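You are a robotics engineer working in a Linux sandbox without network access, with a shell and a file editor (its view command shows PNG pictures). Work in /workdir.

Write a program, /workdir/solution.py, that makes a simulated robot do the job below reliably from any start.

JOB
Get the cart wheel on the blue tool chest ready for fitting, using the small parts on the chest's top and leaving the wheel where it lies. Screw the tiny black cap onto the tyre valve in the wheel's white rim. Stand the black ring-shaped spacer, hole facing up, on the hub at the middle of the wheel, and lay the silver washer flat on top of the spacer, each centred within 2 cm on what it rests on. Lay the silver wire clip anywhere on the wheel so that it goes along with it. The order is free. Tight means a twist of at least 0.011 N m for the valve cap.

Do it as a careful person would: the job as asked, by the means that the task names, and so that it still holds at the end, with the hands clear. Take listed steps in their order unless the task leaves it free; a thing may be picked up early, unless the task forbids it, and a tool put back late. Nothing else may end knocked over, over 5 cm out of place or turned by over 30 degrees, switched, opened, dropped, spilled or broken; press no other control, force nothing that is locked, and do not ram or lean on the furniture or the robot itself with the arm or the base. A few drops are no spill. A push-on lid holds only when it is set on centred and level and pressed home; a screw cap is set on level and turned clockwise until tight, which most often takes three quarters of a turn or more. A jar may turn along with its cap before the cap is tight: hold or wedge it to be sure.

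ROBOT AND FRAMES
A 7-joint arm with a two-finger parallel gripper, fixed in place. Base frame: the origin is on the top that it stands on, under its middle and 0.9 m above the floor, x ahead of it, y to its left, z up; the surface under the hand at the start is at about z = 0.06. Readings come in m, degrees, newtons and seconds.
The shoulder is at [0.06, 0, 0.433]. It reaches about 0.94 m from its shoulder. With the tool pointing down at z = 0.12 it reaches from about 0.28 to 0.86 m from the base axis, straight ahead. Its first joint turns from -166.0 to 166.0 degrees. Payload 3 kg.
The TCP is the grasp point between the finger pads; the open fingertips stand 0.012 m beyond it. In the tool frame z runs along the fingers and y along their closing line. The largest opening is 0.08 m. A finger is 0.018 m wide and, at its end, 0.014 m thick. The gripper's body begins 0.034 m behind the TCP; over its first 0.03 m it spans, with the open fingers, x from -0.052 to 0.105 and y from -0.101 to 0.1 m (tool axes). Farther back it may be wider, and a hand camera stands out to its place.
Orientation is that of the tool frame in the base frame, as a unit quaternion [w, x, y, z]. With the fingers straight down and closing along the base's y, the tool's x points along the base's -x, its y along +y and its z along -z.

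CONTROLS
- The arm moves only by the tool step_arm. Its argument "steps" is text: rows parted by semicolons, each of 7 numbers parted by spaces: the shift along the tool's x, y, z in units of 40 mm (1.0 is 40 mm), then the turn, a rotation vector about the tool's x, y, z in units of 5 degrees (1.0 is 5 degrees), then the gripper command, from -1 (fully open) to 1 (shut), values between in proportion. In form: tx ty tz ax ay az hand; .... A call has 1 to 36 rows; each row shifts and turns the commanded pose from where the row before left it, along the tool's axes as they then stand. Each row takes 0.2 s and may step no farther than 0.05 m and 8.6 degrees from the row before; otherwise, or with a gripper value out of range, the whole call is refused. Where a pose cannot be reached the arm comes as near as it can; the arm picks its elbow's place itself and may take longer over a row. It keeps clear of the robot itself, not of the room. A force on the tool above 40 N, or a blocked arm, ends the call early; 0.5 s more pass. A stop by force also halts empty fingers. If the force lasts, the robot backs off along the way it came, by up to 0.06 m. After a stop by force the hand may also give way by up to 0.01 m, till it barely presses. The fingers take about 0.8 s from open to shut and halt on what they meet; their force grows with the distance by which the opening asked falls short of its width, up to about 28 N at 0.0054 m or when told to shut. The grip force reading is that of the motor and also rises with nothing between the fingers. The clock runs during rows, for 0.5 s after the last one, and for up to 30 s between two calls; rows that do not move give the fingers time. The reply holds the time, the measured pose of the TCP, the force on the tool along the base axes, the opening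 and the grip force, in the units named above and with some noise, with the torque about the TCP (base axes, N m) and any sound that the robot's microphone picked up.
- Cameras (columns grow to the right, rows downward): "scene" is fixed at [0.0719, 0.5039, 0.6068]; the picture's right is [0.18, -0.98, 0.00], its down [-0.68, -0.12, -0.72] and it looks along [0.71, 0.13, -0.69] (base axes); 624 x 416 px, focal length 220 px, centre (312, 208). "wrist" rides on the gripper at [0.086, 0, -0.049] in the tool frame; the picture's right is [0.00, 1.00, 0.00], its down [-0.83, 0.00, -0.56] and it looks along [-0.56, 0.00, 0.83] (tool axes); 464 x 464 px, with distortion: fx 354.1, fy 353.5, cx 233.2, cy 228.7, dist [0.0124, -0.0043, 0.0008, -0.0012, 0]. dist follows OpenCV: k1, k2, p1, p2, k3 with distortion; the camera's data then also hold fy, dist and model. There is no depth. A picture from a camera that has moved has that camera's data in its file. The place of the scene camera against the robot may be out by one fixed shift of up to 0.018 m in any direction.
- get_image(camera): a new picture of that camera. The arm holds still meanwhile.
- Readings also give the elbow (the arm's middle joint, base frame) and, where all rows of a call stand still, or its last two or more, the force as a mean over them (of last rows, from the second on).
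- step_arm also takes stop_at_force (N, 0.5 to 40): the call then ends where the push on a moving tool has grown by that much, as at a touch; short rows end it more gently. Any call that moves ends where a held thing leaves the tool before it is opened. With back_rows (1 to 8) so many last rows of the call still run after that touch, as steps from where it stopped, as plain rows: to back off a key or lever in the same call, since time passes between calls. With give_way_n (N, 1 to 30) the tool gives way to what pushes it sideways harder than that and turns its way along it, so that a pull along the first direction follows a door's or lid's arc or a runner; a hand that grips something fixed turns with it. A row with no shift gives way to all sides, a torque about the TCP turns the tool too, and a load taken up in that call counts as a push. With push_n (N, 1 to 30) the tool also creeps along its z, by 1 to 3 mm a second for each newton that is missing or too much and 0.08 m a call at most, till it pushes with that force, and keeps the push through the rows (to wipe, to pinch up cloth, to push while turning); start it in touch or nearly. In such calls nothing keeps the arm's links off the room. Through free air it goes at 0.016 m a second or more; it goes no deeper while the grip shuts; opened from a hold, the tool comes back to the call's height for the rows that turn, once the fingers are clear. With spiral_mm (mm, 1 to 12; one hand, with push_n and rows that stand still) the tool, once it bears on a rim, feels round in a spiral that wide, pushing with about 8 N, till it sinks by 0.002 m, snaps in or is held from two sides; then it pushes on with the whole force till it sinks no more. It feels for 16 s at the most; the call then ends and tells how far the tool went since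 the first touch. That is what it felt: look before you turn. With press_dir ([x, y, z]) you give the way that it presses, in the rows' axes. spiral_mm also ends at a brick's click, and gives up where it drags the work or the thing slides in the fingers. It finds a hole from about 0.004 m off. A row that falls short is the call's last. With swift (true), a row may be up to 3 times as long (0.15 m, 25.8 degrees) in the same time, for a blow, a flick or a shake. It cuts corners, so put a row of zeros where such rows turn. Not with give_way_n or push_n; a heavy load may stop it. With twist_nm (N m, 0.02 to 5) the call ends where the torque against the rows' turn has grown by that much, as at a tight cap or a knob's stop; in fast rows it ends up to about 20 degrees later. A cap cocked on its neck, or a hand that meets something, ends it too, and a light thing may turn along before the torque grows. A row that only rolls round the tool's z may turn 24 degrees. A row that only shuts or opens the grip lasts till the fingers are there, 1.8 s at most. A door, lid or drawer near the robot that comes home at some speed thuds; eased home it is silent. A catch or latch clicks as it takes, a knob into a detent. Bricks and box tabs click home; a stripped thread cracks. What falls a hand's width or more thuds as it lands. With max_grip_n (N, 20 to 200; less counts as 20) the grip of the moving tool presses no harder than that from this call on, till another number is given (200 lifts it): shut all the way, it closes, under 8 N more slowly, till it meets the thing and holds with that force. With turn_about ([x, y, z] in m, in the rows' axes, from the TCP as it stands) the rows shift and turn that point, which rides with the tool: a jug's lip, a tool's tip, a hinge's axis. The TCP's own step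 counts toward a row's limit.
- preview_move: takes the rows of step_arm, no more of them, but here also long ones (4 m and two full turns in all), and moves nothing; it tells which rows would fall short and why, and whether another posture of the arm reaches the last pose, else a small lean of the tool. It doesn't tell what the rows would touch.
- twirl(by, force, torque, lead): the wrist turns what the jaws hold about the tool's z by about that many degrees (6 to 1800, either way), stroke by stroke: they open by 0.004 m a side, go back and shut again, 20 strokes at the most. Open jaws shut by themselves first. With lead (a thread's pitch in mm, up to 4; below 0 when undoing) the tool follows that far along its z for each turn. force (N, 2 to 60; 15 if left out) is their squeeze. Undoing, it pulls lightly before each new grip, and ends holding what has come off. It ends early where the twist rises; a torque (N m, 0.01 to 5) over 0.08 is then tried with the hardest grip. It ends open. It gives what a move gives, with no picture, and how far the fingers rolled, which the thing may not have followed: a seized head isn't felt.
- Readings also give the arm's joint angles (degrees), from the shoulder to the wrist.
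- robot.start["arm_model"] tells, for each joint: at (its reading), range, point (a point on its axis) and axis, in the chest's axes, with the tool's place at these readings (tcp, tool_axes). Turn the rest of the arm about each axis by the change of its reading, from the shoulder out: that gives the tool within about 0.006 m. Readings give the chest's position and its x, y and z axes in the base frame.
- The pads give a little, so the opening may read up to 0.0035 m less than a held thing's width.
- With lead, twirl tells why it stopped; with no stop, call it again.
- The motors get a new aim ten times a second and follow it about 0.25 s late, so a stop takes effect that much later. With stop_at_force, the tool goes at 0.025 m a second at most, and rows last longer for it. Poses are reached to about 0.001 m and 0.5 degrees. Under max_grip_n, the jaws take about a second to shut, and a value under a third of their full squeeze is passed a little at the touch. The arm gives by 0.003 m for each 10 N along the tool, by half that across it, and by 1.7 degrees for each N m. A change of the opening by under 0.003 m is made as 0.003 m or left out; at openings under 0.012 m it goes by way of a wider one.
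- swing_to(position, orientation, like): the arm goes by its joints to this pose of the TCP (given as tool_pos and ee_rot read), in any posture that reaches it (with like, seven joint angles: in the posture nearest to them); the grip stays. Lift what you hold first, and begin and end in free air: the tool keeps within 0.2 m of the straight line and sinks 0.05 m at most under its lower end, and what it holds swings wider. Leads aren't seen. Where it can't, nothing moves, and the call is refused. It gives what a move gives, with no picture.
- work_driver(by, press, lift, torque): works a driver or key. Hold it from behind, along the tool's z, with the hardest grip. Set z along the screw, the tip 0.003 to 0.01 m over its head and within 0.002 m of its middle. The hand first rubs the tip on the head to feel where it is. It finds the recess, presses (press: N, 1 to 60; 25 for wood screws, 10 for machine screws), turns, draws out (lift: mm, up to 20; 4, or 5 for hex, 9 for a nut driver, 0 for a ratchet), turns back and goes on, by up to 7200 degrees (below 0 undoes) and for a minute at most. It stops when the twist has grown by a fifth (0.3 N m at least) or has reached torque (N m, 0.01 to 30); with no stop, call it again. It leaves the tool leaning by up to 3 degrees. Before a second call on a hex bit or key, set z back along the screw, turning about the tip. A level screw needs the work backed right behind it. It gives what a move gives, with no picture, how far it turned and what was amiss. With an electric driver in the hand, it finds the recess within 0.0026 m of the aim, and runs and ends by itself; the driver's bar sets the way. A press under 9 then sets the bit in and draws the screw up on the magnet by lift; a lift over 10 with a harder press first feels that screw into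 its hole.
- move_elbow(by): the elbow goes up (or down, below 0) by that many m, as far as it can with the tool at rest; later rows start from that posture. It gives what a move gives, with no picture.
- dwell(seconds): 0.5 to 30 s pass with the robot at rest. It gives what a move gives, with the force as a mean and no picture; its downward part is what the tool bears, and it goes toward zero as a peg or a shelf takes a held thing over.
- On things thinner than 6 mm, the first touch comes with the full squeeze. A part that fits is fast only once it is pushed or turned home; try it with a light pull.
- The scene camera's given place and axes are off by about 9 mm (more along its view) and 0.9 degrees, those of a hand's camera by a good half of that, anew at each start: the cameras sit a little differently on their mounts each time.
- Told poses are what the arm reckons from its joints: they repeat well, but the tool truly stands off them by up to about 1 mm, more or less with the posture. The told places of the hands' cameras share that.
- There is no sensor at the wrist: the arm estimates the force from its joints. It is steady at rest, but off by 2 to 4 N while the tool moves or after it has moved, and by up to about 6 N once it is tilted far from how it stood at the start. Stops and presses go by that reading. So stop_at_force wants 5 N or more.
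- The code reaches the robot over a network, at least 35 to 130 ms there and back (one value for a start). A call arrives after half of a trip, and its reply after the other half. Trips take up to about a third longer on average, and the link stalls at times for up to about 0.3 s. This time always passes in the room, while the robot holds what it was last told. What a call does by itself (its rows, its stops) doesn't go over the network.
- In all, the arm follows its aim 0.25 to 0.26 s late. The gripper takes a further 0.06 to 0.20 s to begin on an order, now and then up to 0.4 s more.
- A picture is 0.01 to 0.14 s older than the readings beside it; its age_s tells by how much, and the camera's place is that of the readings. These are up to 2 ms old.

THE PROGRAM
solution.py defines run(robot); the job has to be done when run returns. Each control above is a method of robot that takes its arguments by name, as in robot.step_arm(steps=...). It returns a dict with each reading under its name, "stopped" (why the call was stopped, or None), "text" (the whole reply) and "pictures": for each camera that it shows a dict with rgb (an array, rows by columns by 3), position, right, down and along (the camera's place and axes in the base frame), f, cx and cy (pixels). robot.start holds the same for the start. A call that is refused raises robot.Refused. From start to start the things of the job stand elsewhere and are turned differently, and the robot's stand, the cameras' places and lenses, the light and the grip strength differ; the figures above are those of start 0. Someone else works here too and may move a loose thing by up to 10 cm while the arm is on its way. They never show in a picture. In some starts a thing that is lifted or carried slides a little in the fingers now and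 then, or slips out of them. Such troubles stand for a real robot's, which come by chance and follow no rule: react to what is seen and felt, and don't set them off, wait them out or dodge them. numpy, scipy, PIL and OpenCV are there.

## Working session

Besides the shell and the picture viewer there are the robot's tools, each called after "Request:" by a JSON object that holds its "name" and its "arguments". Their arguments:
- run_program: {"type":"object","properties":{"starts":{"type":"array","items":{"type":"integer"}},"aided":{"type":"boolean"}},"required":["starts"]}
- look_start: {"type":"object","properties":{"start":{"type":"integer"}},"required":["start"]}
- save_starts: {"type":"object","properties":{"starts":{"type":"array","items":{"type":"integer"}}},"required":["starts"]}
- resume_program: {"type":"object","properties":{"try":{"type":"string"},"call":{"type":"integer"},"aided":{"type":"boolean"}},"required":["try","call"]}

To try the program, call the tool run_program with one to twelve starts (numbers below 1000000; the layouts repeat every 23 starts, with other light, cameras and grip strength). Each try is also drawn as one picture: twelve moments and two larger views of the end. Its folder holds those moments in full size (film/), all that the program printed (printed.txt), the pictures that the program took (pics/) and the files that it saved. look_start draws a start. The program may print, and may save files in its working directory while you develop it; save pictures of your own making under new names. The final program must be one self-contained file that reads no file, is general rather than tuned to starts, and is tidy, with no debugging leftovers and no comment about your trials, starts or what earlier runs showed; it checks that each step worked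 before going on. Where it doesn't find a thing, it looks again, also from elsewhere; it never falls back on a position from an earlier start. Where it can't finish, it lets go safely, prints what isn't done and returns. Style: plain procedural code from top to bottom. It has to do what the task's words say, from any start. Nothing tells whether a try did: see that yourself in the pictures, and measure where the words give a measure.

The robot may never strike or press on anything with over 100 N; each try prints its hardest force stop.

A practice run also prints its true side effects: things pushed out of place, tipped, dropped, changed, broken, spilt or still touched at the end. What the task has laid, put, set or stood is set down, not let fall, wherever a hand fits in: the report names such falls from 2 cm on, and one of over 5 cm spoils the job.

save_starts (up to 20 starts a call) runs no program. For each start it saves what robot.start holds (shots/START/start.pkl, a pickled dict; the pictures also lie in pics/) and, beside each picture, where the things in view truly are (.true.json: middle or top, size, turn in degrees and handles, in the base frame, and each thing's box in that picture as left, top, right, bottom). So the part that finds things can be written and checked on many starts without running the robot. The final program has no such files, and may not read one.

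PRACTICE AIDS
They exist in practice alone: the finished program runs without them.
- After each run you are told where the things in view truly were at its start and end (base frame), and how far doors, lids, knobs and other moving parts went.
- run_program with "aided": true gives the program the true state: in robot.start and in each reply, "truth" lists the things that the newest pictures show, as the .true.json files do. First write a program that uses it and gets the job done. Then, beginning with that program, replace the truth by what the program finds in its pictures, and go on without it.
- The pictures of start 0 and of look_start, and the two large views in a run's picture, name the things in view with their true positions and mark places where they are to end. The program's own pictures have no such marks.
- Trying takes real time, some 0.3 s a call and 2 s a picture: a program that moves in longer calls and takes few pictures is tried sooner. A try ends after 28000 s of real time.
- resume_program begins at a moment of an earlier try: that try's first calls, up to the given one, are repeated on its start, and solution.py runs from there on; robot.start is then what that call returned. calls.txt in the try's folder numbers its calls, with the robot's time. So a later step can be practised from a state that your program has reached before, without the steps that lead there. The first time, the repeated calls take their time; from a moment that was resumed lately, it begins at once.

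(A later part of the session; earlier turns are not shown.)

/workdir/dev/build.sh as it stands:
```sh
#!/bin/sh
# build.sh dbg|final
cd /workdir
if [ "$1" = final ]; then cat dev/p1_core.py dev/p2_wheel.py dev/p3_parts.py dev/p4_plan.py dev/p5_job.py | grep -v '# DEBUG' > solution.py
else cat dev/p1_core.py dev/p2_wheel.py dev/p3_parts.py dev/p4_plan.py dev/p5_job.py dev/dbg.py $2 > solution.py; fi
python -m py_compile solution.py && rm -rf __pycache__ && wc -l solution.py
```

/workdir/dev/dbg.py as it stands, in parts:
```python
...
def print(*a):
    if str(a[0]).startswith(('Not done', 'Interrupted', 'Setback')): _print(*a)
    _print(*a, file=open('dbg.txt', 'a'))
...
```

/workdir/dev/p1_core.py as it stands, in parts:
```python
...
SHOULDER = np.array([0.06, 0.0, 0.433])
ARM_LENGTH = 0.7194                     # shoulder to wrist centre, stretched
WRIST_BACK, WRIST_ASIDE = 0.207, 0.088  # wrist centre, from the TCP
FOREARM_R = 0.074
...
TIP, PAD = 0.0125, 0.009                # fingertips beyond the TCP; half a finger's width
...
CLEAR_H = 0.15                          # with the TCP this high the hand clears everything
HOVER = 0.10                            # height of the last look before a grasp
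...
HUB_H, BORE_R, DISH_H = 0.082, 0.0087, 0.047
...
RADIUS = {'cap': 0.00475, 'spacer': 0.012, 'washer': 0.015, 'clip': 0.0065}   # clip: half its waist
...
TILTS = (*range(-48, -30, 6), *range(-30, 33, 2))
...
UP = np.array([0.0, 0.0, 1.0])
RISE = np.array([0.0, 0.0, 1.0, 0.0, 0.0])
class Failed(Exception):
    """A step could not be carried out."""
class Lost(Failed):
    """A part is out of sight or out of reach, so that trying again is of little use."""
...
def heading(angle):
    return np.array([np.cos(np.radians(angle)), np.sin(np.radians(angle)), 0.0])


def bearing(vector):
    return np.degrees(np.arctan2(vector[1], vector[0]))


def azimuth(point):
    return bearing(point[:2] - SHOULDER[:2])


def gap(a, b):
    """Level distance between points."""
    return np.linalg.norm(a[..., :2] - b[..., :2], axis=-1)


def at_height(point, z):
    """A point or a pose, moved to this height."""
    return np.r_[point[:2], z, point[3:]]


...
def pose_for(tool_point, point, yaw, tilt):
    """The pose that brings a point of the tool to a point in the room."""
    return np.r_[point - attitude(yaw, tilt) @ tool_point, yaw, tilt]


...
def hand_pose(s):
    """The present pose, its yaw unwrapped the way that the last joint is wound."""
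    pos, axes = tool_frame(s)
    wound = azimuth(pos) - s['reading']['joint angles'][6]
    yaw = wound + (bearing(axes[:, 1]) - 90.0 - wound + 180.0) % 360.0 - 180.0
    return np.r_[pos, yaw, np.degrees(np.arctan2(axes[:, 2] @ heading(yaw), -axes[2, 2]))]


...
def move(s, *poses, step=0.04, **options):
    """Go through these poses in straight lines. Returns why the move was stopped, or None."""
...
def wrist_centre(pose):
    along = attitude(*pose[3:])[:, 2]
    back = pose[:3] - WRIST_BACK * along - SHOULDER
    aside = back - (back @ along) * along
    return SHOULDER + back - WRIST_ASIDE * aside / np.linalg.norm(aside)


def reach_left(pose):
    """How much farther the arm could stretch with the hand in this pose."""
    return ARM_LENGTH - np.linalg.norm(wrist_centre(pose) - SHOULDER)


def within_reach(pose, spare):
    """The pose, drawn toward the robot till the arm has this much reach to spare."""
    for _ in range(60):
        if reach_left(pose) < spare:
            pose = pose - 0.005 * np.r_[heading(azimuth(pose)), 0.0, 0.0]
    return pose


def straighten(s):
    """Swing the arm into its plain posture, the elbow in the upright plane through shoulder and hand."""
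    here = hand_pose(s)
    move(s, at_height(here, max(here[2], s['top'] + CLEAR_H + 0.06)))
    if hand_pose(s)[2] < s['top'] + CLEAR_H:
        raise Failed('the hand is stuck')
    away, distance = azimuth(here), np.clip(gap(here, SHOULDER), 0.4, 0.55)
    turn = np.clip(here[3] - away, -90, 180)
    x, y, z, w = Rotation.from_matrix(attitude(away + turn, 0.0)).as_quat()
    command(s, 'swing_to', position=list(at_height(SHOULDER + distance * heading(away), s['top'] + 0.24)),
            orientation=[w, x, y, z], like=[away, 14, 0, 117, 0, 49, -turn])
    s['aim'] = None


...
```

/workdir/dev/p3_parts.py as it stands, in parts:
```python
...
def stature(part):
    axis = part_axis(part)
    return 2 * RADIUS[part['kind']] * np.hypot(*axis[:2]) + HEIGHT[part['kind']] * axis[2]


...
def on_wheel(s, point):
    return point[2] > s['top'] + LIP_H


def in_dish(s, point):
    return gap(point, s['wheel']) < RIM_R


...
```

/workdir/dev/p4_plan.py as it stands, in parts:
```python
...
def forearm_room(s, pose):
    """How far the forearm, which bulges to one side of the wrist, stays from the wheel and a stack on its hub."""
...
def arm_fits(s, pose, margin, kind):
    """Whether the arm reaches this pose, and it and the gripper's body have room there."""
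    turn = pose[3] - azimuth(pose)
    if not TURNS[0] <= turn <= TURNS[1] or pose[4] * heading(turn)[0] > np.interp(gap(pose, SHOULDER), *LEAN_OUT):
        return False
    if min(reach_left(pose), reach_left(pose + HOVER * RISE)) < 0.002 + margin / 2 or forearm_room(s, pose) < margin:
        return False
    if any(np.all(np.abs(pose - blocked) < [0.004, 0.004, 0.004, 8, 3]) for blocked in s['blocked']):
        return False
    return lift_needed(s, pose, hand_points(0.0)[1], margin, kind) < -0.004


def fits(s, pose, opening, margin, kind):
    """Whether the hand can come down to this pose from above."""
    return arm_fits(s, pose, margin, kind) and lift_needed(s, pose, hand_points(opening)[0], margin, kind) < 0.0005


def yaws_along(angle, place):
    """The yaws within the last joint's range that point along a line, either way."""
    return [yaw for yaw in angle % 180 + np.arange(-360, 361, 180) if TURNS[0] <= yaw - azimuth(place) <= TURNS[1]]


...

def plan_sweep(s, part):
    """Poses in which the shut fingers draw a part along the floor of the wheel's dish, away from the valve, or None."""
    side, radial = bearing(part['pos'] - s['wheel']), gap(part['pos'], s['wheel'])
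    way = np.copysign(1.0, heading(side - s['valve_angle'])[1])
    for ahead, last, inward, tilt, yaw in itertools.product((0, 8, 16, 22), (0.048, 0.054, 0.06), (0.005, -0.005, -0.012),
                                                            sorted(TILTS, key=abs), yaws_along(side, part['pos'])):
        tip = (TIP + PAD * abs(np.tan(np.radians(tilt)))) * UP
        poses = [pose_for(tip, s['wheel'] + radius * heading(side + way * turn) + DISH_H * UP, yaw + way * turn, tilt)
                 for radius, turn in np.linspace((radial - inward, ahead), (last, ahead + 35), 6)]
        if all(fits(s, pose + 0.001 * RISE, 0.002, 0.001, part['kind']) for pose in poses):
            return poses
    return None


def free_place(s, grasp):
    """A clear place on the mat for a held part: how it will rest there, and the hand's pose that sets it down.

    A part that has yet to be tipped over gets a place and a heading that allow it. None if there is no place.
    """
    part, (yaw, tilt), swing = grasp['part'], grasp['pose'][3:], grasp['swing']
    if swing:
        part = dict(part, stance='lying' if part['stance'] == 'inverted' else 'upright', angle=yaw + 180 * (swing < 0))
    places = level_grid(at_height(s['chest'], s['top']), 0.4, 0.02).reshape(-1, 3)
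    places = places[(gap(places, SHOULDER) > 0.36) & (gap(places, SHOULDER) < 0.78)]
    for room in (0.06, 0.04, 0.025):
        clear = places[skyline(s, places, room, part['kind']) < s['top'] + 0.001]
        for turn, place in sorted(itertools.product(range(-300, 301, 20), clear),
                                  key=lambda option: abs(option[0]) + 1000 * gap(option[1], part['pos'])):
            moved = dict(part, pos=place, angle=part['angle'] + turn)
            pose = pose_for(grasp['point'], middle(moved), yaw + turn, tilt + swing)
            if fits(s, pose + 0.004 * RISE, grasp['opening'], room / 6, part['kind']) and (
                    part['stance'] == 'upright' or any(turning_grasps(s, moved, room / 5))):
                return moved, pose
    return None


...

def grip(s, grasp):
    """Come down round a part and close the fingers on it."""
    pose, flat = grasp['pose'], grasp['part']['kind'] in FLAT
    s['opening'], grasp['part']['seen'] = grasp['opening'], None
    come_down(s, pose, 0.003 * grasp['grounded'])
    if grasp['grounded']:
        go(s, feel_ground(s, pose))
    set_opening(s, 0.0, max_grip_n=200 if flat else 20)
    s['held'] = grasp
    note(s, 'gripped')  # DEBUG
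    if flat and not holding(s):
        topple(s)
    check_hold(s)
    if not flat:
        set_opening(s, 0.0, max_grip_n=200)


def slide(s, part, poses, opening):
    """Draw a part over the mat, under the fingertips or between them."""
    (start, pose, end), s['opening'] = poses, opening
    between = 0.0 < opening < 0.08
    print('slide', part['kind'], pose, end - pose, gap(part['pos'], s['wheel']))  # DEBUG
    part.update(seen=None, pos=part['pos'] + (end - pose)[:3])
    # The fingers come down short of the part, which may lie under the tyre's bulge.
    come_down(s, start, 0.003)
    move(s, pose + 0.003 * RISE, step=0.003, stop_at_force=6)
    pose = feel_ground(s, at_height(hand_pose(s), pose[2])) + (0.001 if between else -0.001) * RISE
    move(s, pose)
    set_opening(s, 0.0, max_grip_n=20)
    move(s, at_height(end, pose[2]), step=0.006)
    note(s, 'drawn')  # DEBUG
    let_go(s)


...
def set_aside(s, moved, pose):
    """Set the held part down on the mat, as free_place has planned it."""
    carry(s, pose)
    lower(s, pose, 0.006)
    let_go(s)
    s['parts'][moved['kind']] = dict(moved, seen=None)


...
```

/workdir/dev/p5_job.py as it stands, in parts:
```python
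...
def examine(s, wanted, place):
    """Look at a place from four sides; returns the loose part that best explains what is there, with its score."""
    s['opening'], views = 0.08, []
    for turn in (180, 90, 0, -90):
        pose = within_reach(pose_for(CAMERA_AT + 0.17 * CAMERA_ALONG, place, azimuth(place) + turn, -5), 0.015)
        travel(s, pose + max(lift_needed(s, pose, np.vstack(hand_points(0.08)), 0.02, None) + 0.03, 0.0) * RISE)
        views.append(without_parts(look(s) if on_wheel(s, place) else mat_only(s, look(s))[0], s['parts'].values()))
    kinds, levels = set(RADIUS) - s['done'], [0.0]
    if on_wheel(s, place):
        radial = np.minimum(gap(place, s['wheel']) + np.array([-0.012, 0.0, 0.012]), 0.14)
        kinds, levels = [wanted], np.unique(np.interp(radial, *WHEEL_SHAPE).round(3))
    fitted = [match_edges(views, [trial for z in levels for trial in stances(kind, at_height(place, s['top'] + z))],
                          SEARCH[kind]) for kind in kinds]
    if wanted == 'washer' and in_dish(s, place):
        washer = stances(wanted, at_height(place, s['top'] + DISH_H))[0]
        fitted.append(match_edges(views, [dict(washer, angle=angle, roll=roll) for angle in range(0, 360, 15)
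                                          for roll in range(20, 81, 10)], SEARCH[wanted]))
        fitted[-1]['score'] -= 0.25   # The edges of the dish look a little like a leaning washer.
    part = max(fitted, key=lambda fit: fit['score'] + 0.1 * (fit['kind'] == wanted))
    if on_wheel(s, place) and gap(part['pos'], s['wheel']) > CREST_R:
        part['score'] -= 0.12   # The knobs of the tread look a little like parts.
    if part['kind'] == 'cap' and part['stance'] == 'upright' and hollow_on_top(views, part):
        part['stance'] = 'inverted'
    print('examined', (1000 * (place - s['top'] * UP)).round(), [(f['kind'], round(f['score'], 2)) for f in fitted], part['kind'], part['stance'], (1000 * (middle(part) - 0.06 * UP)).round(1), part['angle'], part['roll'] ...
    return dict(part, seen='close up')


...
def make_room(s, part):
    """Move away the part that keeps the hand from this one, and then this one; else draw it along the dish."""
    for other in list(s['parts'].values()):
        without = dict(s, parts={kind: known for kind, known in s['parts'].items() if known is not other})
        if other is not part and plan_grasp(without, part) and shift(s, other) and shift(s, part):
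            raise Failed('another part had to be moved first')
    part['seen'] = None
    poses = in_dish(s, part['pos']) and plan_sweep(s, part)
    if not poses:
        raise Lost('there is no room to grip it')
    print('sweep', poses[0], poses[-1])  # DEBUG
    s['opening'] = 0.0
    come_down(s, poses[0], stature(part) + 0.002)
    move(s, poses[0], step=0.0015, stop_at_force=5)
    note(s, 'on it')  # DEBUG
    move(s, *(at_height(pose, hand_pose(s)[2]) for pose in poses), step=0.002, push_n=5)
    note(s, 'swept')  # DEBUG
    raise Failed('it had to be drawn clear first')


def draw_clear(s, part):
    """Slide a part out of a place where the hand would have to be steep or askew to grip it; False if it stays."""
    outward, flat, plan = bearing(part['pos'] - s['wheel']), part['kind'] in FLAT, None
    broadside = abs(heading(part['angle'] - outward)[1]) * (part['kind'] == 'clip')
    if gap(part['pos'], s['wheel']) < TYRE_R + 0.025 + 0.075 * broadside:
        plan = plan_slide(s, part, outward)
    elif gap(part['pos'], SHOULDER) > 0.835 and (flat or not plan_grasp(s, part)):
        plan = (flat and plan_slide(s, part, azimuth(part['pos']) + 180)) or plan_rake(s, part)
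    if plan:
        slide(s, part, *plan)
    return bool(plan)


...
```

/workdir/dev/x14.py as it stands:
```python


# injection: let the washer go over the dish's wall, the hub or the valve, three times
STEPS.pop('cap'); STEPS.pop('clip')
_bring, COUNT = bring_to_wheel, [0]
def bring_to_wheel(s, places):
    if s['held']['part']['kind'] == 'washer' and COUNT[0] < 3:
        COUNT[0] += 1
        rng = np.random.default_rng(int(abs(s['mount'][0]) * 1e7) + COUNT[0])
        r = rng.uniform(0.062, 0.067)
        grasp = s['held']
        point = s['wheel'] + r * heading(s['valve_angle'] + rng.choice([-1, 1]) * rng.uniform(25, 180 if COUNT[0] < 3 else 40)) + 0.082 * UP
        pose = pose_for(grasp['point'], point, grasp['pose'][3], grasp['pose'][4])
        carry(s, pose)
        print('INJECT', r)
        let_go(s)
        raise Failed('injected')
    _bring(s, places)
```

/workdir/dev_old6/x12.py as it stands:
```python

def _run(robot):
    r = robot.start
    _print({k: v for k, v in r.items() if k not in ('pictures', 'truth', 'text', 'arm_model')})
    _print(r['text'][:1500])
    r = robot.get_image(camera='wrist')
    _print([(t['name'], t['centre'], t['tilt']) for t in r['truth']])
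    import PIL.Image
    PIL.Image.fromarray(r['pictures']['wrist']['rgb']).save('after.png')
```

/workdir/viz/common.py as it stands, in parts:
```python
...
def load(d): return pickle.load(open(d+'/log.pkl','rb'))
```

```bash
cd /workdir && mkdir -p dev_old9 && cp dev/p*.py dev_old9/ && python - <<'EOF'
import re
def sub(path, old, new):
    t = open(path).read()
    assert t.count(old) == 1, (path, old, t.count(old))
    open(path, 'w').write(t.replace(old, new))

sub('dev/p1_core.py', "ARM_LENGTH = 0.7194                     # shoulder to wrist centre, stretched\n",
    "ARM_LENGTH, ARM_FOLDED = 0.7194, 0.25   # shoulder to wrist centre, at most and at least\n")
sub('dev/p1_core.py', '''def reach_left(pose):
    """How much farther the arm could stretch with the hand in this pose."""
    return ARM_LENGTH - np.linalg.norm(wrist_centre(pose) - SHOULDER)


def within_reach(pose, spare):
    """The pose, drawn toward the robot till the arm has this much reach to spare."""
    for _ in range(60):
        if reach_left(pose) < spare:
            pose = pose - 0.005 * np.r_[heading(azimuth(pose)), 0.0, 0.0]
    return pose
''', '''def out_of_reach(pose, spare):
    """1 if a pose leaves the arm less than this much reach to spare, -1 if it is too near the robot, else 0."""
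    stretch = np.linalg.norm(wrist_centre(pose) - SHOULDER)
    return int(stretch > ARM_LENGTH - spare) - int(stretch < ARM_FOLDED)


def within_reach(pose, spare):
    """The pose, moved toward the robot or away from it till the arm reaches it with this much to spare."""
    for _ in range(60):
        pose = pose - 0.005 * out_of_reach(pose, spare) * np.r_[heading(azimuth(pose)), 0.0, 0.0]
    return pose
''')
sub('dev/p1_core.py', "    move(s, at_height(here, max(here[2], s['top'] + CLEAR_H + 0.06)))\n    if hand_pose(s)[2] < s['top'] + CLEAR_H:\n",
    "    move(s, within_reach(at_height(here, max(here[2], s['top'] + CLEAR_H + 0.06)), 0.0))\n    if hand_pose(s)[2] < s['top'] + CLEAR_H - 0.01:\n")
sub('dev/p4_plan.py', "    if min(reach_left(pose), reach_left(pose + HOVER * RISE)) < 0.002 + margin / 2 or forearm_room(s, pose) < margin:\n",
    "    if any(out_of_reach(pose + z * RISE, 0.002 + margin / 2) for z in (0.0, HOVER)) or forearm_room(s, pose) < margin:\n")

t = open('dev/p4_plan.py').read()
a, b = t.index('def plan_sweep'), t.index('def free_place')
t = t[:a] + '''def plan_sweep(s, part):
    """The same for moving a part round the wheel's dish: under the shut fingers if it lies flat, else before them."""
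    side, radial, flat = bearing(part['pos'] - s['wheel']), gap(part['pos'], s['wheel']), stature(part) < 0.003
    from_valve = np.copysign(1.0, heading(side - s['valve_angle'])[1])
    starts = (0, 8, 16, 22) if flat else (-np.degrees((RADIUS[part['kind']] + 0.018) / radial),)
    for way, start, inward, tilt, yaw in itertools.product(
            (from_valve, -from_valve), starts, (0.004, 0.008, -0.004, -0.012), sorted(TILTS, key=abs),
            yaws_along(side, part['pos'])):
        tip = (TIP + PAD * abs(np.tan(np.radians(tilt)))) * UP
        first, last = (pose_for(tip, s['wheel'] + radius * heading(side + turn) + DISH_H * UP, yaw + turn, tilt)
                       for radius, turn in ((radial - inward, way * start),
                                            (radial - inward - 0.008 * flat, way * (start + 35))))
        if all(fits(s, pose + 0.001 * RISE, 0.002, 0.001, part['kind']) for pose in np.linspace(first, last, 6)):
            return (first, first, last), 0.0 if flat else 0.001
    return None


''' + t[b:]
open('dev/p4_plan.py', 'w').write(t)
sub('dev/p4_plan.py', '"""Draw a part over the mat, under the fingertips or between them."""', '"""Move a part along the ground: under the fingertips, or with them just clear of the ground."""')
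sub('dev/p4_plan.py', "    between = 0.0 < opening < 0.08\n", "    pressing = opening in (0.0, 0.08)\n")
sub('dev/p4_plan.py', "(0.001 if between else -0.001) * RISE", "(-0.001 if pressing else 0.001) * RISE")
sub('dev/p4_plan.py', "    move(s, at_height(end, pose[2]), step=0.006)\n", "    move(s, at_height(end, pose[2]), step=0.005, stop_at_force=15)\n")

t = open('dev/p5_job.py').read()
a, b = t.index("    poses = in_dish(s, part['pos']) and plan_sweep"), t.index('def draw_clear')
t = t[:a] + '''    plan = in_dish(s, part['pos']) and plan_sweep(s, part)
    if not plan:
        raise Lost('there is no room to grip it')
    slide(s, part, *plan)
    raise Failed('it had to be moved clear first')


''' + t[b:]
open('dev/p5_job.py', 'w').write(t)
sub('dev/p5_job.py', "else draw it along the dish", "else move it round the dish")
sub('dev/p5_job.py', "fitted[-1]['score'] -= 0.25   #", "fitted[-1]['score'] -= 0.19   #")
EOF
grep -n 'reach_left' dev/p*.py viz/*.py dev/x*.py | cut -c1-150; cat viz/dish.py; sh dev/build.sh dbg dev/x14.py
```

```text
viz/fa.py:13:        out.append((np.linalg.norm(P-w,axis=1).min(),d[5:],m[1],pose[3]-azimuth(pose),pose[4],gap(pose,SHOULDER),reach_left(pose),w[2],ga
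viz/fa.py:16:pose=np.array([.677,.591,.074,43.8+180,-28]); w=wrist(pose); print(np.linalg.norm(surf+[.438,.354,.06]-w,axis=1).min(), reach_left(pose))
viz/fa.py:17:for t in range(-22,-38,-2): pose[4]=t; print(t,'%.3f %.4f'%(np.linalg.norm(surf+[.438,.354,.06]-wrist(pose),axis=1).min(), reach_left(pos
viz/far.py:15:                    if reach_left(pose(m))>.003: lo=m
viz/tw.py:12:    print(n,'reach %.4f'%reach_left(p),'r %.3f h %.3f'%(gap(c,w),c[2]-.06),'axis z %.2f'%ax[2],(1000*np.array(out)).round())
dev/x12.py:15:            while reach_left(end) > 0.004 and forearm_room(s, end) > 0.001: end = end + 0.001 * out
import re,sys,pickle,numpy as np
for k in sys.argv[2:]:
    d='runs/%s_start%s'%(sys.argv[1],k); L=pickle.load(open(d+'/log.pkl','rb')); s=L[-1]['state']; w=1000*s['wheel']
    print('==',k,'valve %.0f'%s['valve_angle'],'az %.0f'%np.degrees(np.arctan2(w[1],w[0]-60)),'d %.0f'%np.hypot(w[1],w[0]-60))
    def pol(p): return 'r%.0f a%.0f'%(np.hypot(*(p[:2]-w[:2])),np.degrees(np.arctan2(p[1]-w[1],p[0]-w[0]))%360)
    v=lambda x: np.array(x.split(),float); out=[]; on=False
    for l in open(d+'/dbg.txt'):
        on=on or 'INJECT' in l
        if not on: continue
        m=re.search(r'%s\[([^]]*)\]/(\d+)'%'washer',l)
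        if l.startswith('INJECT'): out.append('\nINJ')
        elif l.startswith('SEEN') and 'review' in l and m: p=v(m[1]); out.append('\n  true %s h%.0f t%s:'%(pol(p),p[2],m[2]))
        elif l.startswith('examined'):
            p=v(re.findall(r'\[([-\d. ]*)\]',l)[-1])
            if np.hypot(*(p[:2]-w[:2]))<85: out.append('ex(%s %s roll %s)'%(pol(p),'/'.join(re.findall(r"', ([-\d.]+)\)",l)),l.split()[-1]))
            else: out.append('.')
        elif l.startswith('shift'): p=v(re.findall(r'\[([-\d. e]*)\]',l)[0]); out.append('shift %s(%s tilt %.0f)'%(l.split()[1],pol(1000*p),p[4]))
        elif l.startswith('sweep'): a,b=(v(x) for x in re.findall(r'\[([-\d. e]*)\]',l)); out.append('sweep(%s>%s tilt %.0f)'%(pol(1000*a),pol(1000*b),a[4]))
        elif 'on it' in l: out.append('z%.0f'%(1000*v(re.findall(r'\[([-\d. e]*)\]',l)[0])[2]-72.5))
        elif 'swept' in l: out.append('to %s %s'%(pol(1000*v(re.findall(r'\[([-\d. e]*)\]',l)[0])),l.split('stop')[-1].strip()))
        elif 'gripped' in l: out.append('w'+re.search(r' w (\S*)',l)[1][2:])
        elif 'FAILED' in l and 'inject' not in l and 'drawn clear' not in l: out.append('F:'+l.split('FAILED')[1].split('|')[0][-24:])
    print(' '.join(out))
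1554 solution.py
```

```bash
cd /workdir && python - <<'EOF'
t=open('viz/dish.py').read()
t=t.replace("elif l.startswith('sweep'): a,b=(v(x) for x in re.findall(r'\\[([-\\d. e]*)\\]',l)); out","elif l.startswith('slide'): a,b=(v(x) for x in re.findall(r'\\[([-\\d. e]*)\\]',l)); b=a+b; out")
t=t.replace("elif 'swept' in l","elif ' drawn |' in l").replace("'drawn clear' not in l","'moved clear' not in l")
open('viz/dish.py','w').write(t)
EOF
sed -i 's/while reach_left(end) > 0.004 and/while not out_of_reach(end, 0.004) and/' dev/x12.py
grep -c slide viz/dish.py
```

```text
1
```

Request:
{"name": "run_program", "arguments": {"starts": [344,46,47,49,50,52,53,55], "aided": true}}

```text
start 344: the program ran to its end; ended at 1219 s after 547 calls; force stops 0; side effects: none; picture: runs/052_start344/film.png
truly, at the start (base frame, m): cart wheel middle [0.474, 0.318, 0.103], turned 135.0 degrees; wheel spacer middle [0.697, 0.569, 0.071], turned -68.0 degrees; axle washer middle [0.684, 0.51, 0.061], turned 88.0 degrees; axle clip middle [0.707, 0.405, 0.061], turned 135.0 degrees
truly, at the end (base frame, m): cart wheel middle [0.474, 0.318, 0.103], turned 135.0 degrees; wheel spacer middle [0.475, 0.318, 0.154], turned -83.0 degrees; axle washer middle [0.416, 0.364, 0.121], turned 67.0 degrees; axle clip middle [0.707, 0.405, 0.061], turned 135.0 degrees; top tool chest drawer middle [0.467, 0.452, -0.03], slid to 0.0 (shut 0.0, open 0.375); second tool chest drawer middle [0.467, 0.452, -0.126], slid to 0.0 (shut 0.0, open 0.375)
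truly, parts that move: top tool chest drawer slides from 0 (shut) to 375 (open) mm: 0 at the start, 0 to 0 on the way, 0 at the end; second tool chest drawer slides from 0 (shut) to 375 (open) mm: 0 at the start, 0 to 0 on the way, 0 at the end; third tool chest drawer slides from 0 (shut) to 375 (open) mm: 0 at the start, 0 to 0 on the way, 0 at the end; fourth tool chest drawer slides from 0 (shut) to 375 (open) mm: 0 at the start, 0 to 0 on the way, 0 at the end
Setback with the washer: injected.
Setback with the washer: injected.
Setback with the washer: a move was stopped in row 5: the held thing left the tool.
Setback with the washer: injected.
Setback with the washer: it had to be moved clear first.
Setback with the washer: there is no room to grip it.
Setback with the washer: there is no room to grip it.
Not done: the washer is not in its place (there is no room to grip it).

start 46: the program ran to its end; ended at 1279 s after 577 calls; force stops 2, the hardest at 40 N; side effects: none; picture: runs/052_start46/film.png
truly, at the start (base frame, m): cart wheel middle [0.485, 0.277, 0.103], turned -176.0 degrees; wheel spacer middle [0.589, 0.564, 0.071], turned 98.0 degrees; axle washer middle [0.647, 0.538, 0.061], turned 131.0 degrees; axle clip middle [0.742, 0.441, 0.061], turned 135.0 degrees
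truly, at the end (base frame, m): cart wheel middle [0.485, 0.277, 0.103], turned -176.0 degrees; wheel spacer middle [0.485, 0.278, 0.154], turned 146.0 degrees; axle washer middle [0.425, 0.292, 0.108], turned -169.0 degrees; axle clip middle [0.742, 0.441, 0.061], turned 135.0 degrees; top tool chest drawer middle [0.502, 0.488, -0.03], slid to 0.0 (shut 0.0, open 0.375); second tool chest drawer middle [0.502, 0.488, -0.126], slid to 0.0 (shut 0.0, open 0.375)
truly, parts that move: top tool chest drawer slides from 0 (shut) to 375 (open) mm: 0 at the start, 0 to 0 on the way, 0 at the end; second tool chest drawer slides from 0 (shut) to 375 (open) mm: 0 at the start, 0 to 0 on the way, 0 at the end; third tool chest drawer slides from 0 (shut) to 375 (open) mm: 0 at the start, 0 to 0 on the way, 0 at the end; fourth tool chest drawer slides from 0 (shut) to 375 (open) mm: 0 at the start, 0 to 0 on the way, 0 at the end
Setback with the spacer: a move was stopped in row 5: the held thing left the tool.
Setback with the washer: injected.
Setback with the washer: it is not in the fingers.
Setback with the washer: injected.
Setback with the washer: there is no room to grip it.
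Setback with the washer: injected.
Setback with the washer: it had to be moved clear first.
Setback with the washer: it had to be moved clear first.
Setback with the washer: it had to be moved clear first.
Not done: the washer is not in its place (it had to be moved clear first).

start 47: the program ran to its end; ended at 897 s after 430 calls; force stops 0; side effects: none; picture: runs/052_start47/film.png
truly, at the start (base frame, m): cart wheel middle [0.486, -0.048, 0.103], turned -7.0 degrees; wheel spacer middle [0.842, 0.04, 0.071], turned 118.0 degrees; axle washer middle [0.841, -0.089, 0.061], turned -155.0 degrees; axle clip middle [0.736, -0.213, 0.061], turned 90.0 degrees
truly, at the end (base frame, m): cart wheel middle [0.487, -0.048, 0.103], turned -8.0 degrees; wheel spacer middle [0.487, -0.048, 0.154], turned 115.0 degrees; axle washer middle [0.551, -0.044, 0.117], turned 151.0 degrees; top tool chest drawer middle [0.6, -0.01, -0.03], slid to 0.0 (shut 0.0, open 0.375); second tool chest drawer middle [0.6, -0.01, -0.126], slid to 0.0 (shut 0.0, open 0.375)
truly, parts that move: top tool chest drawer slides from 0 (shut) to 375 (open) mm: 0 at the start, 0 to 0 on the way, 0 at the end; second tool chest drawer slides from 0 (shut) to 375 (open) mm: 0 at the start, 0 to 0 on the way, 0 at the end; third tool chest drawer slides from 0 (shut) to 375 (open) mm: 0 at the start, 0 to 0 on the way, 0 at the end; fourth tool chest drawer slides from 0 (shut) to 375 (open) mm: 0 at the start, 0 to 0 on the way, 0 at the end
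Setback with the washer: injected.
Setback with the washer: injected.
Setback with the washer: injected.
Setback with the washer: it had to be moved clear first.
Setback with the washer: there is no room to grip it.
Setback with the washer: there is no room to grip it.
Not done: the washer is not in its place (there is no room to grip it).

start 49: the program ran to its end; ended at 598 s after 291 calls; force stops 0; side effects: none; picture: runs/052_start49/film.png
truly, at the start (base frame, m): cart wheel middle [0.422, 0.308, 0.103], turned 108.0 degrees; wheel spacer middle [0.62, 0.558, 0.071], turned 144.0 degrees; axle washer middle [0.69, 0.41, 0.061], turned 146.0 degrees; axle clip middle [0.671, 0.441, 0.061], turned 135.0 degrees
truly, at the end (base frame, m): cart wheel middle [0.422, 0.308, 0.103], turned 108.0 degrees; wheel spacer middle [0.423, 0.307, 0.154], turned 98.0 degrees; axle washer middle [0.423, 0.307, 0.166], turned 171.0 degrees; axle clip middle [0.671, 0.441, 0.061], turned 135.0 degrees; top tool chest drawer middle [0.432, 0.488, -0.03], slid to 0.0 (shut 0.0, open 0.375); valve cap middle [0.474, 0.601, 0.066], turned 135.0 degrees
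truly, parts that move: top tool chest drawer slides from 0 (shut) to 375 (open) mm: 0 at the start, 0 to 0 on the way, 0 at the end
Setback with the spacer: it is not in the fingers.
Setback with the washer: injected.
Setback with the washer: injected.
Setback with the washer: injected.

start 50: the program ran to its end; ended at 705 s after 321 calls; force stops 0; side effects: none; picture: runs/052_start50/film.png
truly, at the start (base frame, m): cart wheel middle [0.455, 0.207, 0.103], turned 70.0 degrees; wheel spacer middle [0.765, 0.256, 0.071], turned -48.0 degrees; axle washer middle [0.799, 0.146, 0.061], turned -7.0 degrees; axle clip middle [0.736, 0.037, 0.061], turned 90.0 degrees
truly, at the end (base frame, m): cart wheel middle [0.455, 0.207, 0.103], turned 70.0 degrees; wheel spacer middle [0.455, 0.206, 0.154], turned -48.0 degrees; axle washer middle [0.455, 0.205, 0.166], turned -80.0 degrees; axle clip middle [0.736, 0.037, 0.061], turned 90.0 degrees; top tool chest drawer middle [0.6, 0.24, -0.03], slid to 0.0 (shut 0.0, open 0.375); second tool chest drawer middle [0.6, 0.24, -0.126], slid to 0.0 (shut 0.0, open 0.375)
truly, parts that move: top tool chest drawer slides from 0 (shut) to 375 (open) mm: 0 at the start, 0 to 0 on the way, 0 at the end; second tool chest drawer slides from 0 (shut) to 375 (open) mm: 0 at the start, 0 to 0 on the way, 0 at the end; third tool chest drawer slides from 0 (shut) to 375 (open) mm: 0 at the start, 0 to 0 on the way, 0 at the end; fourth tool chest drawer slides from 0 (shut) to 375 (open) mm: 0 at the start, 0 to 0 on the way, 0 at the end
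Setback with the washer: injected.
Setback with the washer: it had to be moved clear first.
Setback with the washer: injected.
Setback with the washer: injected.

start 52: the program ran to its end; ended at 2071 s after 843 calls; force stops 2, the hardest at 52 N; side effects: wheel was pushed out of place; picture: runs/052_start52/film.png
truly, at the start (base frame, m): cart wheel middle [0.405, 0.313, 0.103], turned -24.0 degrees; wheel spacer middle [0.568, 0.562, 0.071], turned -101.0 degrees; axle washer middle [0.628, 0.478, 0.061], turned 15.0 degrees; axle clip middle [0.707, 0.405, 0.061], turned 135.0 degrees; valve cap middle [0.509, 0.566, 0.066], turned 135.0 degrees; top tool chest drawer middle [0.467, 0.452, -0.03], slid to 0.0 (shut 0.0, open 0.375)
truly, at the end (base frame, m): cart wheel middle [0.597, 0.394, 0.104], turned -24.0 degrees; wheel spacer middle [0.662, 0.555, 0.071], turned -90.0 degrees; axle washer middle [0.648, 0.424, 0.11], turned 82.0 degrees; top tool chest drawer middle [0.467, 0.452, -0.03], slid to 0.0 (shut 0.0, open 0.375); second tool chest drawer middle [0.467, 0.452, -0.126], slid to 0.0 (shut 0.0, open 0.375)
truly, parts that move: top tool chest drawer slides from 0 (shut) to 375 (open) mm: 0 at the start, 0 to 0 on the way, 0 at the end; second tool chest drawer slides from 0 (shut) to 375 (open) mm: 0 at the start, 0 to 0 on the way, 0 at the end; third tool chest drawer slides from 0 (shut) to 375 (open) mm: 0 at the start, 0 to 0 on the way, 0 at the end; fourth tool chest drawer slides from 0 (shut) to 375 (open) mm: 0 at the start, 0 to 0 on the way, 0 at the end
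Setback with the washer: injected.
Setback with the washer: injected.
Setback with the washer: it had to be moved clear first.
Setback with the washer: it had to be moved clear first.
Setback with the washer: it had to be moved clear first.
Setback with the washer: it was not found.
Setback with the washer: a move was stopped in row 10: the force on the tool passed its limit at 47 N (the readings are from after the stop).
Setback with the spacer: there is no room to grip it.
Setback with the spacer: there is no room to grip it.
Setback with the spacer: there is no room to grip it.
Not done: the spacer is not in its place (there is no room to grip it).
Not done: the washer is not in its place (a move was stopped in row 10: the force on the tool passed its limit at 47 N (the readings are from after the stop)).

start 53: the program ran to its end; ended at 928 s after 396 calls; force stops 0; side effects: none; picture: runs/052_start53/film.png
truly, at the start (base frame, m): cart wheel middle [0.513, 0.288, 0.103], turned 47.0 degrees; wheel spacer middle [0.537, 0.55, 0.071], turned -46.0 degrees; axle washer middle [0.671, 0.576, 0.061], turned 37.0 degrees
truly, at the end (base frame, m): cart wheel middle [0.513, 0.288, 0.103], turned 47.0 degrees; wheel spacer middle [0.514, 0.289, 0.154], turned -34.0 degrees; axle washer middle [0.515, 0.291, 0.166], turned 32.0 degrees; top tool chest drawer middle [0.467, 0.452, -0.03], slid to 0.0 (shut 0.0, open 0.375); second tool chest drawer middle [0.467, 0.452, -0.126], slid to 0.0 (shut 0.0, open 0.375)
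truly, parts that move: top tool chest drawer slides from 0 (shut) to 375 (open) mm: 0 at the start, 0 to 0 on the way, 0 at the end; second tool chest drawer slides from 0 (shut) to 375 (open) mm: 0 at the start, 0 to 0 on the way, 0 at the end; third tool chest drawer slides from 0 (shut) to 375 (open) mm: 0 at the start, 0 to 0 on the way, 0 at the end; fourth tool chest drawer slides from 0 (shut) to 375 (open) mm: 0 at the start, 0 to 0 on the way, 0 at the end
Setback with the washer: injected.
Setback with the washer: it had to be moved clear first.
Setback with the washer: injected.
Setback with the washer: another part had to be moved first.
Setback with the washer: injected.
Setback with the washer: it had to be moved clear first.

start 55: the program ran to its end; ended at 848 s after 405 calls; force stops 0; side effects: none; picture: runs/052_start55/film.png
truly, at the start (base frame, m): cart wheel middle [0.45, 0.26, 0.103], turned -88.0 degrees; wheel spacer middle [0.514, 0.612, 0.071], turned 166.0 degrees; axle washer middle [0.588, 0.507, 0.061], turned -27.0 degrees; axle clip middle [0.707, 0.405, 0.061], turned 135.0 degrees
truly, at the end (base frame, m): cart wheel middle [0.45, 0.26, 0.103], turned -88.0 degrees; wheel spacer middle [0.45, 0.26, 0.154], turned 166.0 degrees; axle washer middle [0.421, 0.2, 0.119], turned -27.0 degrees; axle clip middle [0.707, 0.405, 0.061], turned 135.0 degrees; top tool chest drawer middle [0.467, 0.452, -0.03], slid to 0.0 (shut 0.0, open 0.375); second tool chest drawer middle [0.467, 0.452, -0.126], slid to 0.0 (shut 0.0, open 0.375)
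truly, parts that move: top tool chest drawer slides from 0 (shut) to 375 (open) mm: 0 at the start, 0 to 0 on the way, 0 at the end; second tool chest drawer slides from 0 (shut) to 375 (open) mm: 0 at the start, 0 to 0 on the way, 0 at the end; third tool chest drawer slides from 0 (shut) to 375 (open) mm: 0 at the start, 0 to 0 on the way, 0 at the end; fourth tool chest drawer slides from 0 (shut) to 375 (open) mm: 0 at the start, 0 to 0 on the way, 0 at the end
Setback with the washer: injected.
Setback with the washer: injected.
Setback with the washer: injected.
Setback with the washer: there is no room to grip it.
Setback with the washer: there is no room to grip it.
Not done: the washer is not in its place (there is no room to grip it).
```

```bash
cd /workdir && python viz/dish.py 052 344 46 47 49 50 52 53 55 2>&1 | sed 's/\( \.\)\{3,\}/ .../g' | cut -c1-220 | head -150
```

```text
== 344 valve 136 az 38 d 522

INJ 
  true r48 a26 h48 t180: ex(r48 a26 0.7/0.22 roll 0) shift washer(r48 a26 tilt -2) w0269 . w0277 
INJ 
  true r62 a227 h48 t180: ex(r62 a226 0.42/0.13 roll 0) shift washer(r57 a226 tilt -2) w0269 F:eld thing left the tool  
  true r40 a217 h48 t180: ex(r40 a217 0.73/0.24 roll 0) shift washer(r45 a216 tilt -2) w0288 . w0283 
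INJ 
  true r68 a168 h59 t122: ex(r69 a169 0.14/0.35 roll 50) sweep(r61 a196>r61 a161 tilt 0) to r60 a161 None 
  true r74 a141 h61 t96: ex(r82 a138 0.14/0.24 roll 80) ... F:e is no room to grip it  
  true r74 a141 h61 t96: ex(r82 a136 0.13/0.23 roll 80) ... F:e is no room to grip it  
  true r74 a141 h61 t96:
== 46 valve 184 az 33 d 508

INJ 
  true r62 a39 h48 t0: ex(r61 a40 0.32/0.12 roll 0) shift washer(r53 a39 tilt 0) w0000 F:t is not in the fingers  
  true r38 a60 h48 t0: ex(r39 a60 0.59/0.17 roll 0) shift washer(r47 a61 tilt 0) w0273 . w0290 
INJ 
  true r65 a93 h57 t41: ex(r79 a80 0.24/0.29 roll 70) . . F:e is no room to grip it  
  true r65 a93 h57 t41: ex(r66 a92 0.23/0.29 roll 40) . . shift washer(r58 a93 tilt -2) w0273 . w0270 
INJ 
  true r66 a149 h58 t49: ex(r67 a149 0.18/0.38 roll 50) sweep(r62 a120>r62 a155 tilt 2) to r61 a155 None 
  true r63 a170 h48 t0: ex(r63 a169 0.33/0.17 roll 0) sweep(r59 a153>r51 a118 tilt 0) to r51 a118 None 
  true r62 a166 h48 t0: ex(r61 a167 0.38/0.16 roll 0) sweep(r60 a159>r52 a124 tilt -10) to r58 a153 row 3: the force on the tool passed its limit at 40 N (the readings ar 
  true r62 a166 h48 t0:
== 47 valve 353 az -6 d 429

INJ 
  true r62 a56 h48 t0: ex(r62 a56 0.45/0.08 roll 0) shift washer(r54 a55 tilt 0) w0268 . w0283 
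INJ 
  true r63 a100 h48 t0: ex(r63 a100 0.4/0.15 roll 0) shift washer(r55 a100 tilt 0) w0268 . w0283 
INJ 
  true r67 a32 h60 t53: ex(r68 a32 0.17/0.33 roll 50) sweep(r63 a60>r63 a25 tilt 2) to r61 a34 row 8: touch 
  true r65 a3 h57 t36: ex(r82 a359 0.17/0.26 roll 80) . F:e is no room to grip it  
  true r65 a3 h57 t36: ex(r83 a358 0.17/0.25 roll 80) . F:e is no room to grip it  
  true r65 a3 h57 t36:
== 49 valve 108 az 40 d 476

INJ 
  true r62 a325 h48 t0: ex(r62 a326 0.34/0.16 roll 0) shift washer(r54 a326 tilt 0) w0274 . w0268 
INJ 
  true r62 a356 h48 t0: ex(r63 a356 0.44/0.12 roll 0) shift washer(r57 a356 tilt -4) w0268 . w0270 
INJ 
  true r63 a149 h48 t0: ex(r63 a148 0.33/0.32 roll 0) shift washer(r58 a148 tilt 0) w0268 . w0284 
  true r1 a278 h106 t0:
== 50 valve 70 az 28 d 446

INJ 
  true r68 a262 h60 t57: . . ex(r70 a263 0.17/0.33 roll 60) sweep(r62 a290>r62 a255 tilt 4) to r62 a255 None 
  true r61 a220 h48 t0: ex(r63 a221 0.33/0.18 roll 0) shift washer(r55 a221 tilt 0) w0265 . w0281 
INJ 
  true r66 a342 h59 t48: . ex(r66 a341 0.18/0.39 roll 50) shift washer(r58 a341 tilt 0) w0281 . w0269 
INJ 
  true r63 a111 h48 t0: ex(r61 a111 0.31/0.17 roll 0) shift washer(r56 a111 tilt 0) w0265 . w0269 
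  true r1 a273 h106 t0:
== 52 valve 336 az 36 d 666

INJ 
  true r259 a212 h48 t0: . shift washer(r252 a211 tilt 0) w0272 ex(r69 a107 0.86/0.25/0.21 roll 0) w0280 
INJ 
  true r144 a208 h57 t42: ... ex(r56 a171 0.1/0.13/0.24 roll 270) ex(r40 a4 0.05/0.07/0.06 roll 0) ... sweep(r150 a196>r151 a210 tilt 2) to r152 a203 row 7: touch 
  true r157 a215 h48 t0: . sweep(r151 a209>r159 a197 tilt 0) to r160 a197 None 
  true r150 a210 h48 t0: . . sweep(r154 a209>r161 a198 tilt 0) to r161 a198 None 
  true r151 a201 h48 t0: . . ex(r42 a3 0.05/0.05/0.06 roll 0) . ex(r47 a185 0.07/0.13/0.3 roll 270) ... ex(r79 a314 0.04/0.05/0.05 roll 0) ... F:washer it was not found  
  true r151 a201 h48 t0: . . shift spacer(r208 a204 tilt 0) w0238 shift washer(r205 a203 tilt 0) w0314 F:re from after the stop)  
  true r60 a31 h50 t1: 
  true r60 a31 h50 t1: . . F:e is no room to grip it  
  true r60 a31 h50 t1: . F:e is no room to grip it  
  true r60 a31 h50 t1: . F:e is no room to grip it  
  true r60 a31 h50 t1:
== 53 valve 48 az 32 d 538

INJ 
  true r67 a172 h60 t52: ex(r67 a172 0.14/0.35 roll 50) sweep(r62 a143>r62 a178 tilt 2) to r63 a178 None 
  true r62 a211 h48 t0: ex(r63 a210 0.4/0.12 roll 0) shift washer(r55 a210 tilt 0) w0270 . w0282 
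INJ 
  true r66 a236 h59 t48: ex(r66 a236 0.16/0.32 roll 40) shift spacer(r1 a99 tilt 0) w0223 shift washer(r58 a236 tilt 2) w0288 F:t had to be moved first  
  true r242 a178 h1 t0: . w0229 
  true r242 a178 h1 t0: . w0288 
INJ 
  true r61 a79 h48 t0: ex(r62 a79 0.39/0.08 roll 0) sweep(r58 a79>r50 a114 tilt 0) to r50 a114 None 
  true r59 a94 h48 t0: ex(r59 a94 0.44/0.14 roll 0) shift washer(r54 a94 tilt 0) w0267 . w0285 
  true r3 a59 h106 t0:
== 55 valve 272 az 34 d 469

INJ 
  true r63 a20 h48 t0: ex(r63 a20 0.35/0.14 roll 0) shift washer(r55 a20 tilt 0) w0268 . w0284 
INJ 
  true r62 a6 h48 t0: ex(r63 a5 0.4/0.26 roll 0) shift washer(r55 a6 tilt -2) w0268 . w0279 
INJ 
  true r67 a244 h59 t53: ex(r67 a245 0.14/0.29 roll 50) . . F:e is no room to grip it  
  true r67 a244 h59 t53: ex(r67 a245 0.15/0.3 roll 50) . F:e is no room to grip it  
  true r67 a244 h59 t53:
```

```bash
cd /workdir && python - <<'EOF'
import pickle, numpy as np
np.set_printoptions(precision=3, suppress=True, linewidth=200)
L=pickle.load(open('runs/052_start52/log.pkl','rb'))
prev=None
for i,l in enumerate(L):
    w=[t for t in l['truth'] if t['name']=='cart wheel']
    if w:
        c=np.array(w[0]['centre'])
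        if prev is None or np.linalg.norm(c-prev)>0.002: print(i,l['tag'],l['reading']['time_s'],c,l['reading']['tool_pos'],l['reading']['joint angles'])
        prev=c
EOF
grep -n 'STOP' runs/052_start52/dbg.txt | grep -v touch | cut -c1-200
```

```text
0 find_wheel 2.9 [0.405 0.313 0.103] [0.4342, 0.3286, 0.319] [42.8, 13.6, -1.6, 115.4, 0.2, 75.9, -0.1]
139 review 848.7 [0.407 0.311 0.103] [0.4246, 0.3304, 0.2781] [33.2, 3.0, 9.0, 142.3, -1.1, 29.6, -179.1]
271 review 1727.5 [0.597 0.394 0.104] [0.4242, 0.33, 0.2773] [30.0, 3.0, 12.0, 142.4, -1.6, 29.5, -178.8]
393:  1718.5 step_arm STOP row 10: the force on the tool passed its limit at 47 N (the readings a {}
396:  1719.6 step_arm STOP row 3: the force on the tool passed its limit at 52 N (the readings ar {}
```

```bash
cd /workdir && sed -n 372,404p runs/052_start52/dbg.txt | cut -c1-240; grep -n -A14 '^[0-9]* 170[0-9]' runs/052_start52/calls.txt | head -30
```

```text
changes [(array([ 0.051, -0.027,  0.047]), array([0.059], dtype=float32)), (array([ 0.009, -0.01 ,  0.082]), array([0.0549], dtype=float32)), (array([ 0.071 , -0.047 ,  0.0749]), array([0.0538], dtype=float32)), (array([-0.051 ,  0.061 ,  0
SEEN 263 examine t=1608 spacer[407 311  94]/0/-102 washer[456 340  48]/0/82
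LOOK 264 examine t=1616
LOOK 265 examine t=1620
LOOK 266 examine t=1624
examined [456. 286.  47.] [('washer', 0.15), ('washer', 0.15)] washer upright [454.5 289.7  47.8] -7.0 0
SEEN 267 examine t=1635 spacer[407 311  94]/0/-102 washer[456 340  48]/0/82
LOOK 268 examine t=1639
LOOK 269 examine t=1643
LOOK 270 examine t=1647
examined [414. 303.  82.] [('washer', 0.36), ('washer', 0.21)] washer upright [409.3 311.7  82.8] -7.0 0
shift spacer [  0.4068   0.3102   0.1563 221.8189   0.    ] 0 [0.     0.     0.0035] 0.024 -> [  0.5568   0.4792   0.0743 221.8189   0.    ]
1693.0 gripped | pos [0.4069 0.31   0.1559] ang [222.   0.] w 0.0238 F [ 1.7 -1.4 -2.5] stop None
  1700.4 step_arm STOP row 7: touch {}
1700.4 touch -0.0012 | pos [0.5574 0.4805 0.0731] ang [222.   0.] w 0.0238 F [ 0.2 -0.8 -2.3] stop row 7: touch
shift washer [  0.4093   0.3117   0.1543 221.7517   0.    ] 0 [-0.      0.      0.0115] 0.03 -> [  0.6168   0.3992   0.0723 221.7517   0.    ]
feel 0.0 0.001 -2.0
feel 0.0015 -0.001 -2.4
feel 0.003 -0.0019 -2.1
feel 0.0045 -0.0044 -1.8
1715.9 gripped | pos [0.4091 0.3122 0.15  ] ang [222.  -0.] w 0.0314 F [ 2.7  2.7 -2.4] stop None
  1718.5 step_arm STOP row 10: the force on the tool passed its limit at 47 N (the readings a {}
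1718.5 FAILED washer a move was stopped in row 10: the force on the tool passed its limit at 47 N (the readings are from after the stop) | pos [0.5954 0.3926 0.1492] ang [223.   0.] w 0.0314 F [ -1.   -1.5 -16.5] stop row 10: the force on t
Setback with the washer: a move was stopped in row 10: the force on the tool passed its limit at 47 N (the readings are from after the stop).
  1719.6 step_arm STOP row 3: the force on the tool passed its limit at 52 N (the readings ar {}
  1720.6 step_arm STOP row 2: touch {}
SEEN 271 review t=1728 spacer[662 555  11]/0/-90 washer[648 424  50]/1/82
LOOK 272 review t=1732
LOOK 273 review t=1736
LOOK 274 review t=1740
wheel check 20 384
LOOK 275 find_wheel t=1744
LOOK 276 find_wheel t=1745
696:696 1700.4 s step_arm
697:697 1701.8 s step_arm
698:698 1703.0 s step_arm
699:699 1705.6 s step_arm
700-700 1710.2 s step_arm
701-701 1711.2 s step_arm
702-702 1711.9 s step_arm
703-703 1712.7 s step_arm
704-704 1713.5 s step_arm
705-705 1714.2 s step_arm
706-706 1715.9 s step_arm
707-707 1718.5 s step_arm
708-708 1719.6 s step_arm
709-709 1720.6 s step_arm
710-710 1722.0 s step_arm
711-711 1723.2 s step_arm
712-712 1724.4 s step_arm
713-713 1725.9 s swing_to
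```

```bash
cd /workdir && python - <<'EOF'
def sub(path, old, new):
    t = open(path).read()
    assert t.count(old) == 1, (path, old, t.count(old))
    open(path, 'w').write(t.replace(old, new))

t = open('dev/p4_plan.py').read()
a, b = t.index('def plan_sweep'), t.index('def free_place')
t = t[:a] + '''def plan_sweep(s, part):
    """The same for moving a part round the dish, away from the valve: under the shut fingers if flat, else ahead."""
    side, radial, flat = bearing(part['pos'] - s['wheel']), gap(part['pos'], s['wheel']), stature(part) < 0.003
    way = np.copysign(1.0, heading(side - s['valve_angle'])[1])
    starts = (0, 8, 16, 22) if flat else (-np.degrees((RADIUS[part['kind']] + 0.018) / radial),)
    for start, radius, tilt, yaw in itertools.product(starts, radial - np.array([0.004, 0.008, -0.004, -0.012]),
                                                      sorted(TILTS, key=abs), yaws_along(side, part['pos'])):
        tip = (TIP + PAD * abs(np.tan(np.radians(tilt)))) * UP
        first, last = (pose_for(tip, s['wheel'] + r * heading(side + turn) + DISH_H * UP, yaw + turn, tilt)
                       for r, turn in ((radius, way * start), (radius - 0.008 * flat, way * (start + 35))))
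        if all(fits(s, pose + 0.001 * RISE, 0.002, 0.001, part['kind']) for pose in np.linspace(first, last, 6)):
            return (first, first, last), 0.0 if flat else 0.001
    return None


''' + t[b:]
open('dev/p4_plan.py', 'w').write(t)
sub('dev/p4_plan.py', "    move(s, at_height(end, pose[2]), step=0.005, stop_at_force=15)\n",
    "    move(s, at_height(end, pose[2]), step=0.004, stop_at_force=7 if on_wheel(s, part['pos']) else 20)\n")
sub('dev/p4_plan.py', '''def slide(s, part, poses, opening):''', '''def check_loose(s):
    """Pull lightly on what the fingers hold, to be sure that it is not a piece of the wheel."""
    pose = hand_pose(s) + 0.008 * RISE
    if all(move(s, pose, step=0.002, stop_at_force=8) for _ in range(2)):
        s['held'] = None
        raise Failed('what the fingers took is fast to the wheel')


def slide(s, part, poses, opening):''')
sub('dev/p5_job.py', "            grip(s, grasp)\n            set_aside(s, *place)\n",
    "            grip(s, grasp)\n            if on_wheel(s, part['pos']):\n                check_loose(s)\n            set_aside(s, *place)\n")
sub('dev/p5_job.py', "    if part['kind'] == 'cap' and part['stance'] == 'upright' and hollow_on_top",
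    "    if part['kind'] == 'washer' and gap(part['pos'], s['wheel']) < 0.01:\n        part['score'] = 0.0     # The top of the hub looks much like the washer.\n    if part['kind'] == 'cap' and part['stance'] == 'upright' and hollow_on_top")
EOF
cat dev/x5.py; sh dev/build.sh dbg dev/x5.py
```

```text
# fault injection: the fingers open part way along the first carry of each part to the wheel
INJECT = dict(cap=1.0, spacer=1.0, washer=0.7, clip=0.5)
DROP = []
_carry, _send_rows = carry, send_rows
def carry(s, pose):
    global rng
    if 'rng' not in globals(): rng = np.random.default_rng(int(abs(s['mount'][0]) * 1e7))
    if sys._getframe(1).f_code.co_name == 'bring_to_wheel' and rng.random() < INJECT.pop(s['held']['part']['kind'], 0):
        DROP.append(rng.uniform(0.1, 1.0))
    _carry(s, pose)
def send_rows(s, rows, **options):
    if not DROP: return _send_rows(s, rows, **options)
    k = int(DROP.pop() * len(rows)) - 1
    print('INJECT at row', k, 'of', len(rows))
    s['opening'] = s['held']['width'] + 0.01
    steps = '; '.join(' '.join('%.5f' % v for v in [*row, 1.0 if i < k else 1.0 - s['opening'] / 0.04]) for i, row in enumerate(rows))
    return command(s, 'step_arm', steps=steps, **options)
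1565 solution.py
```

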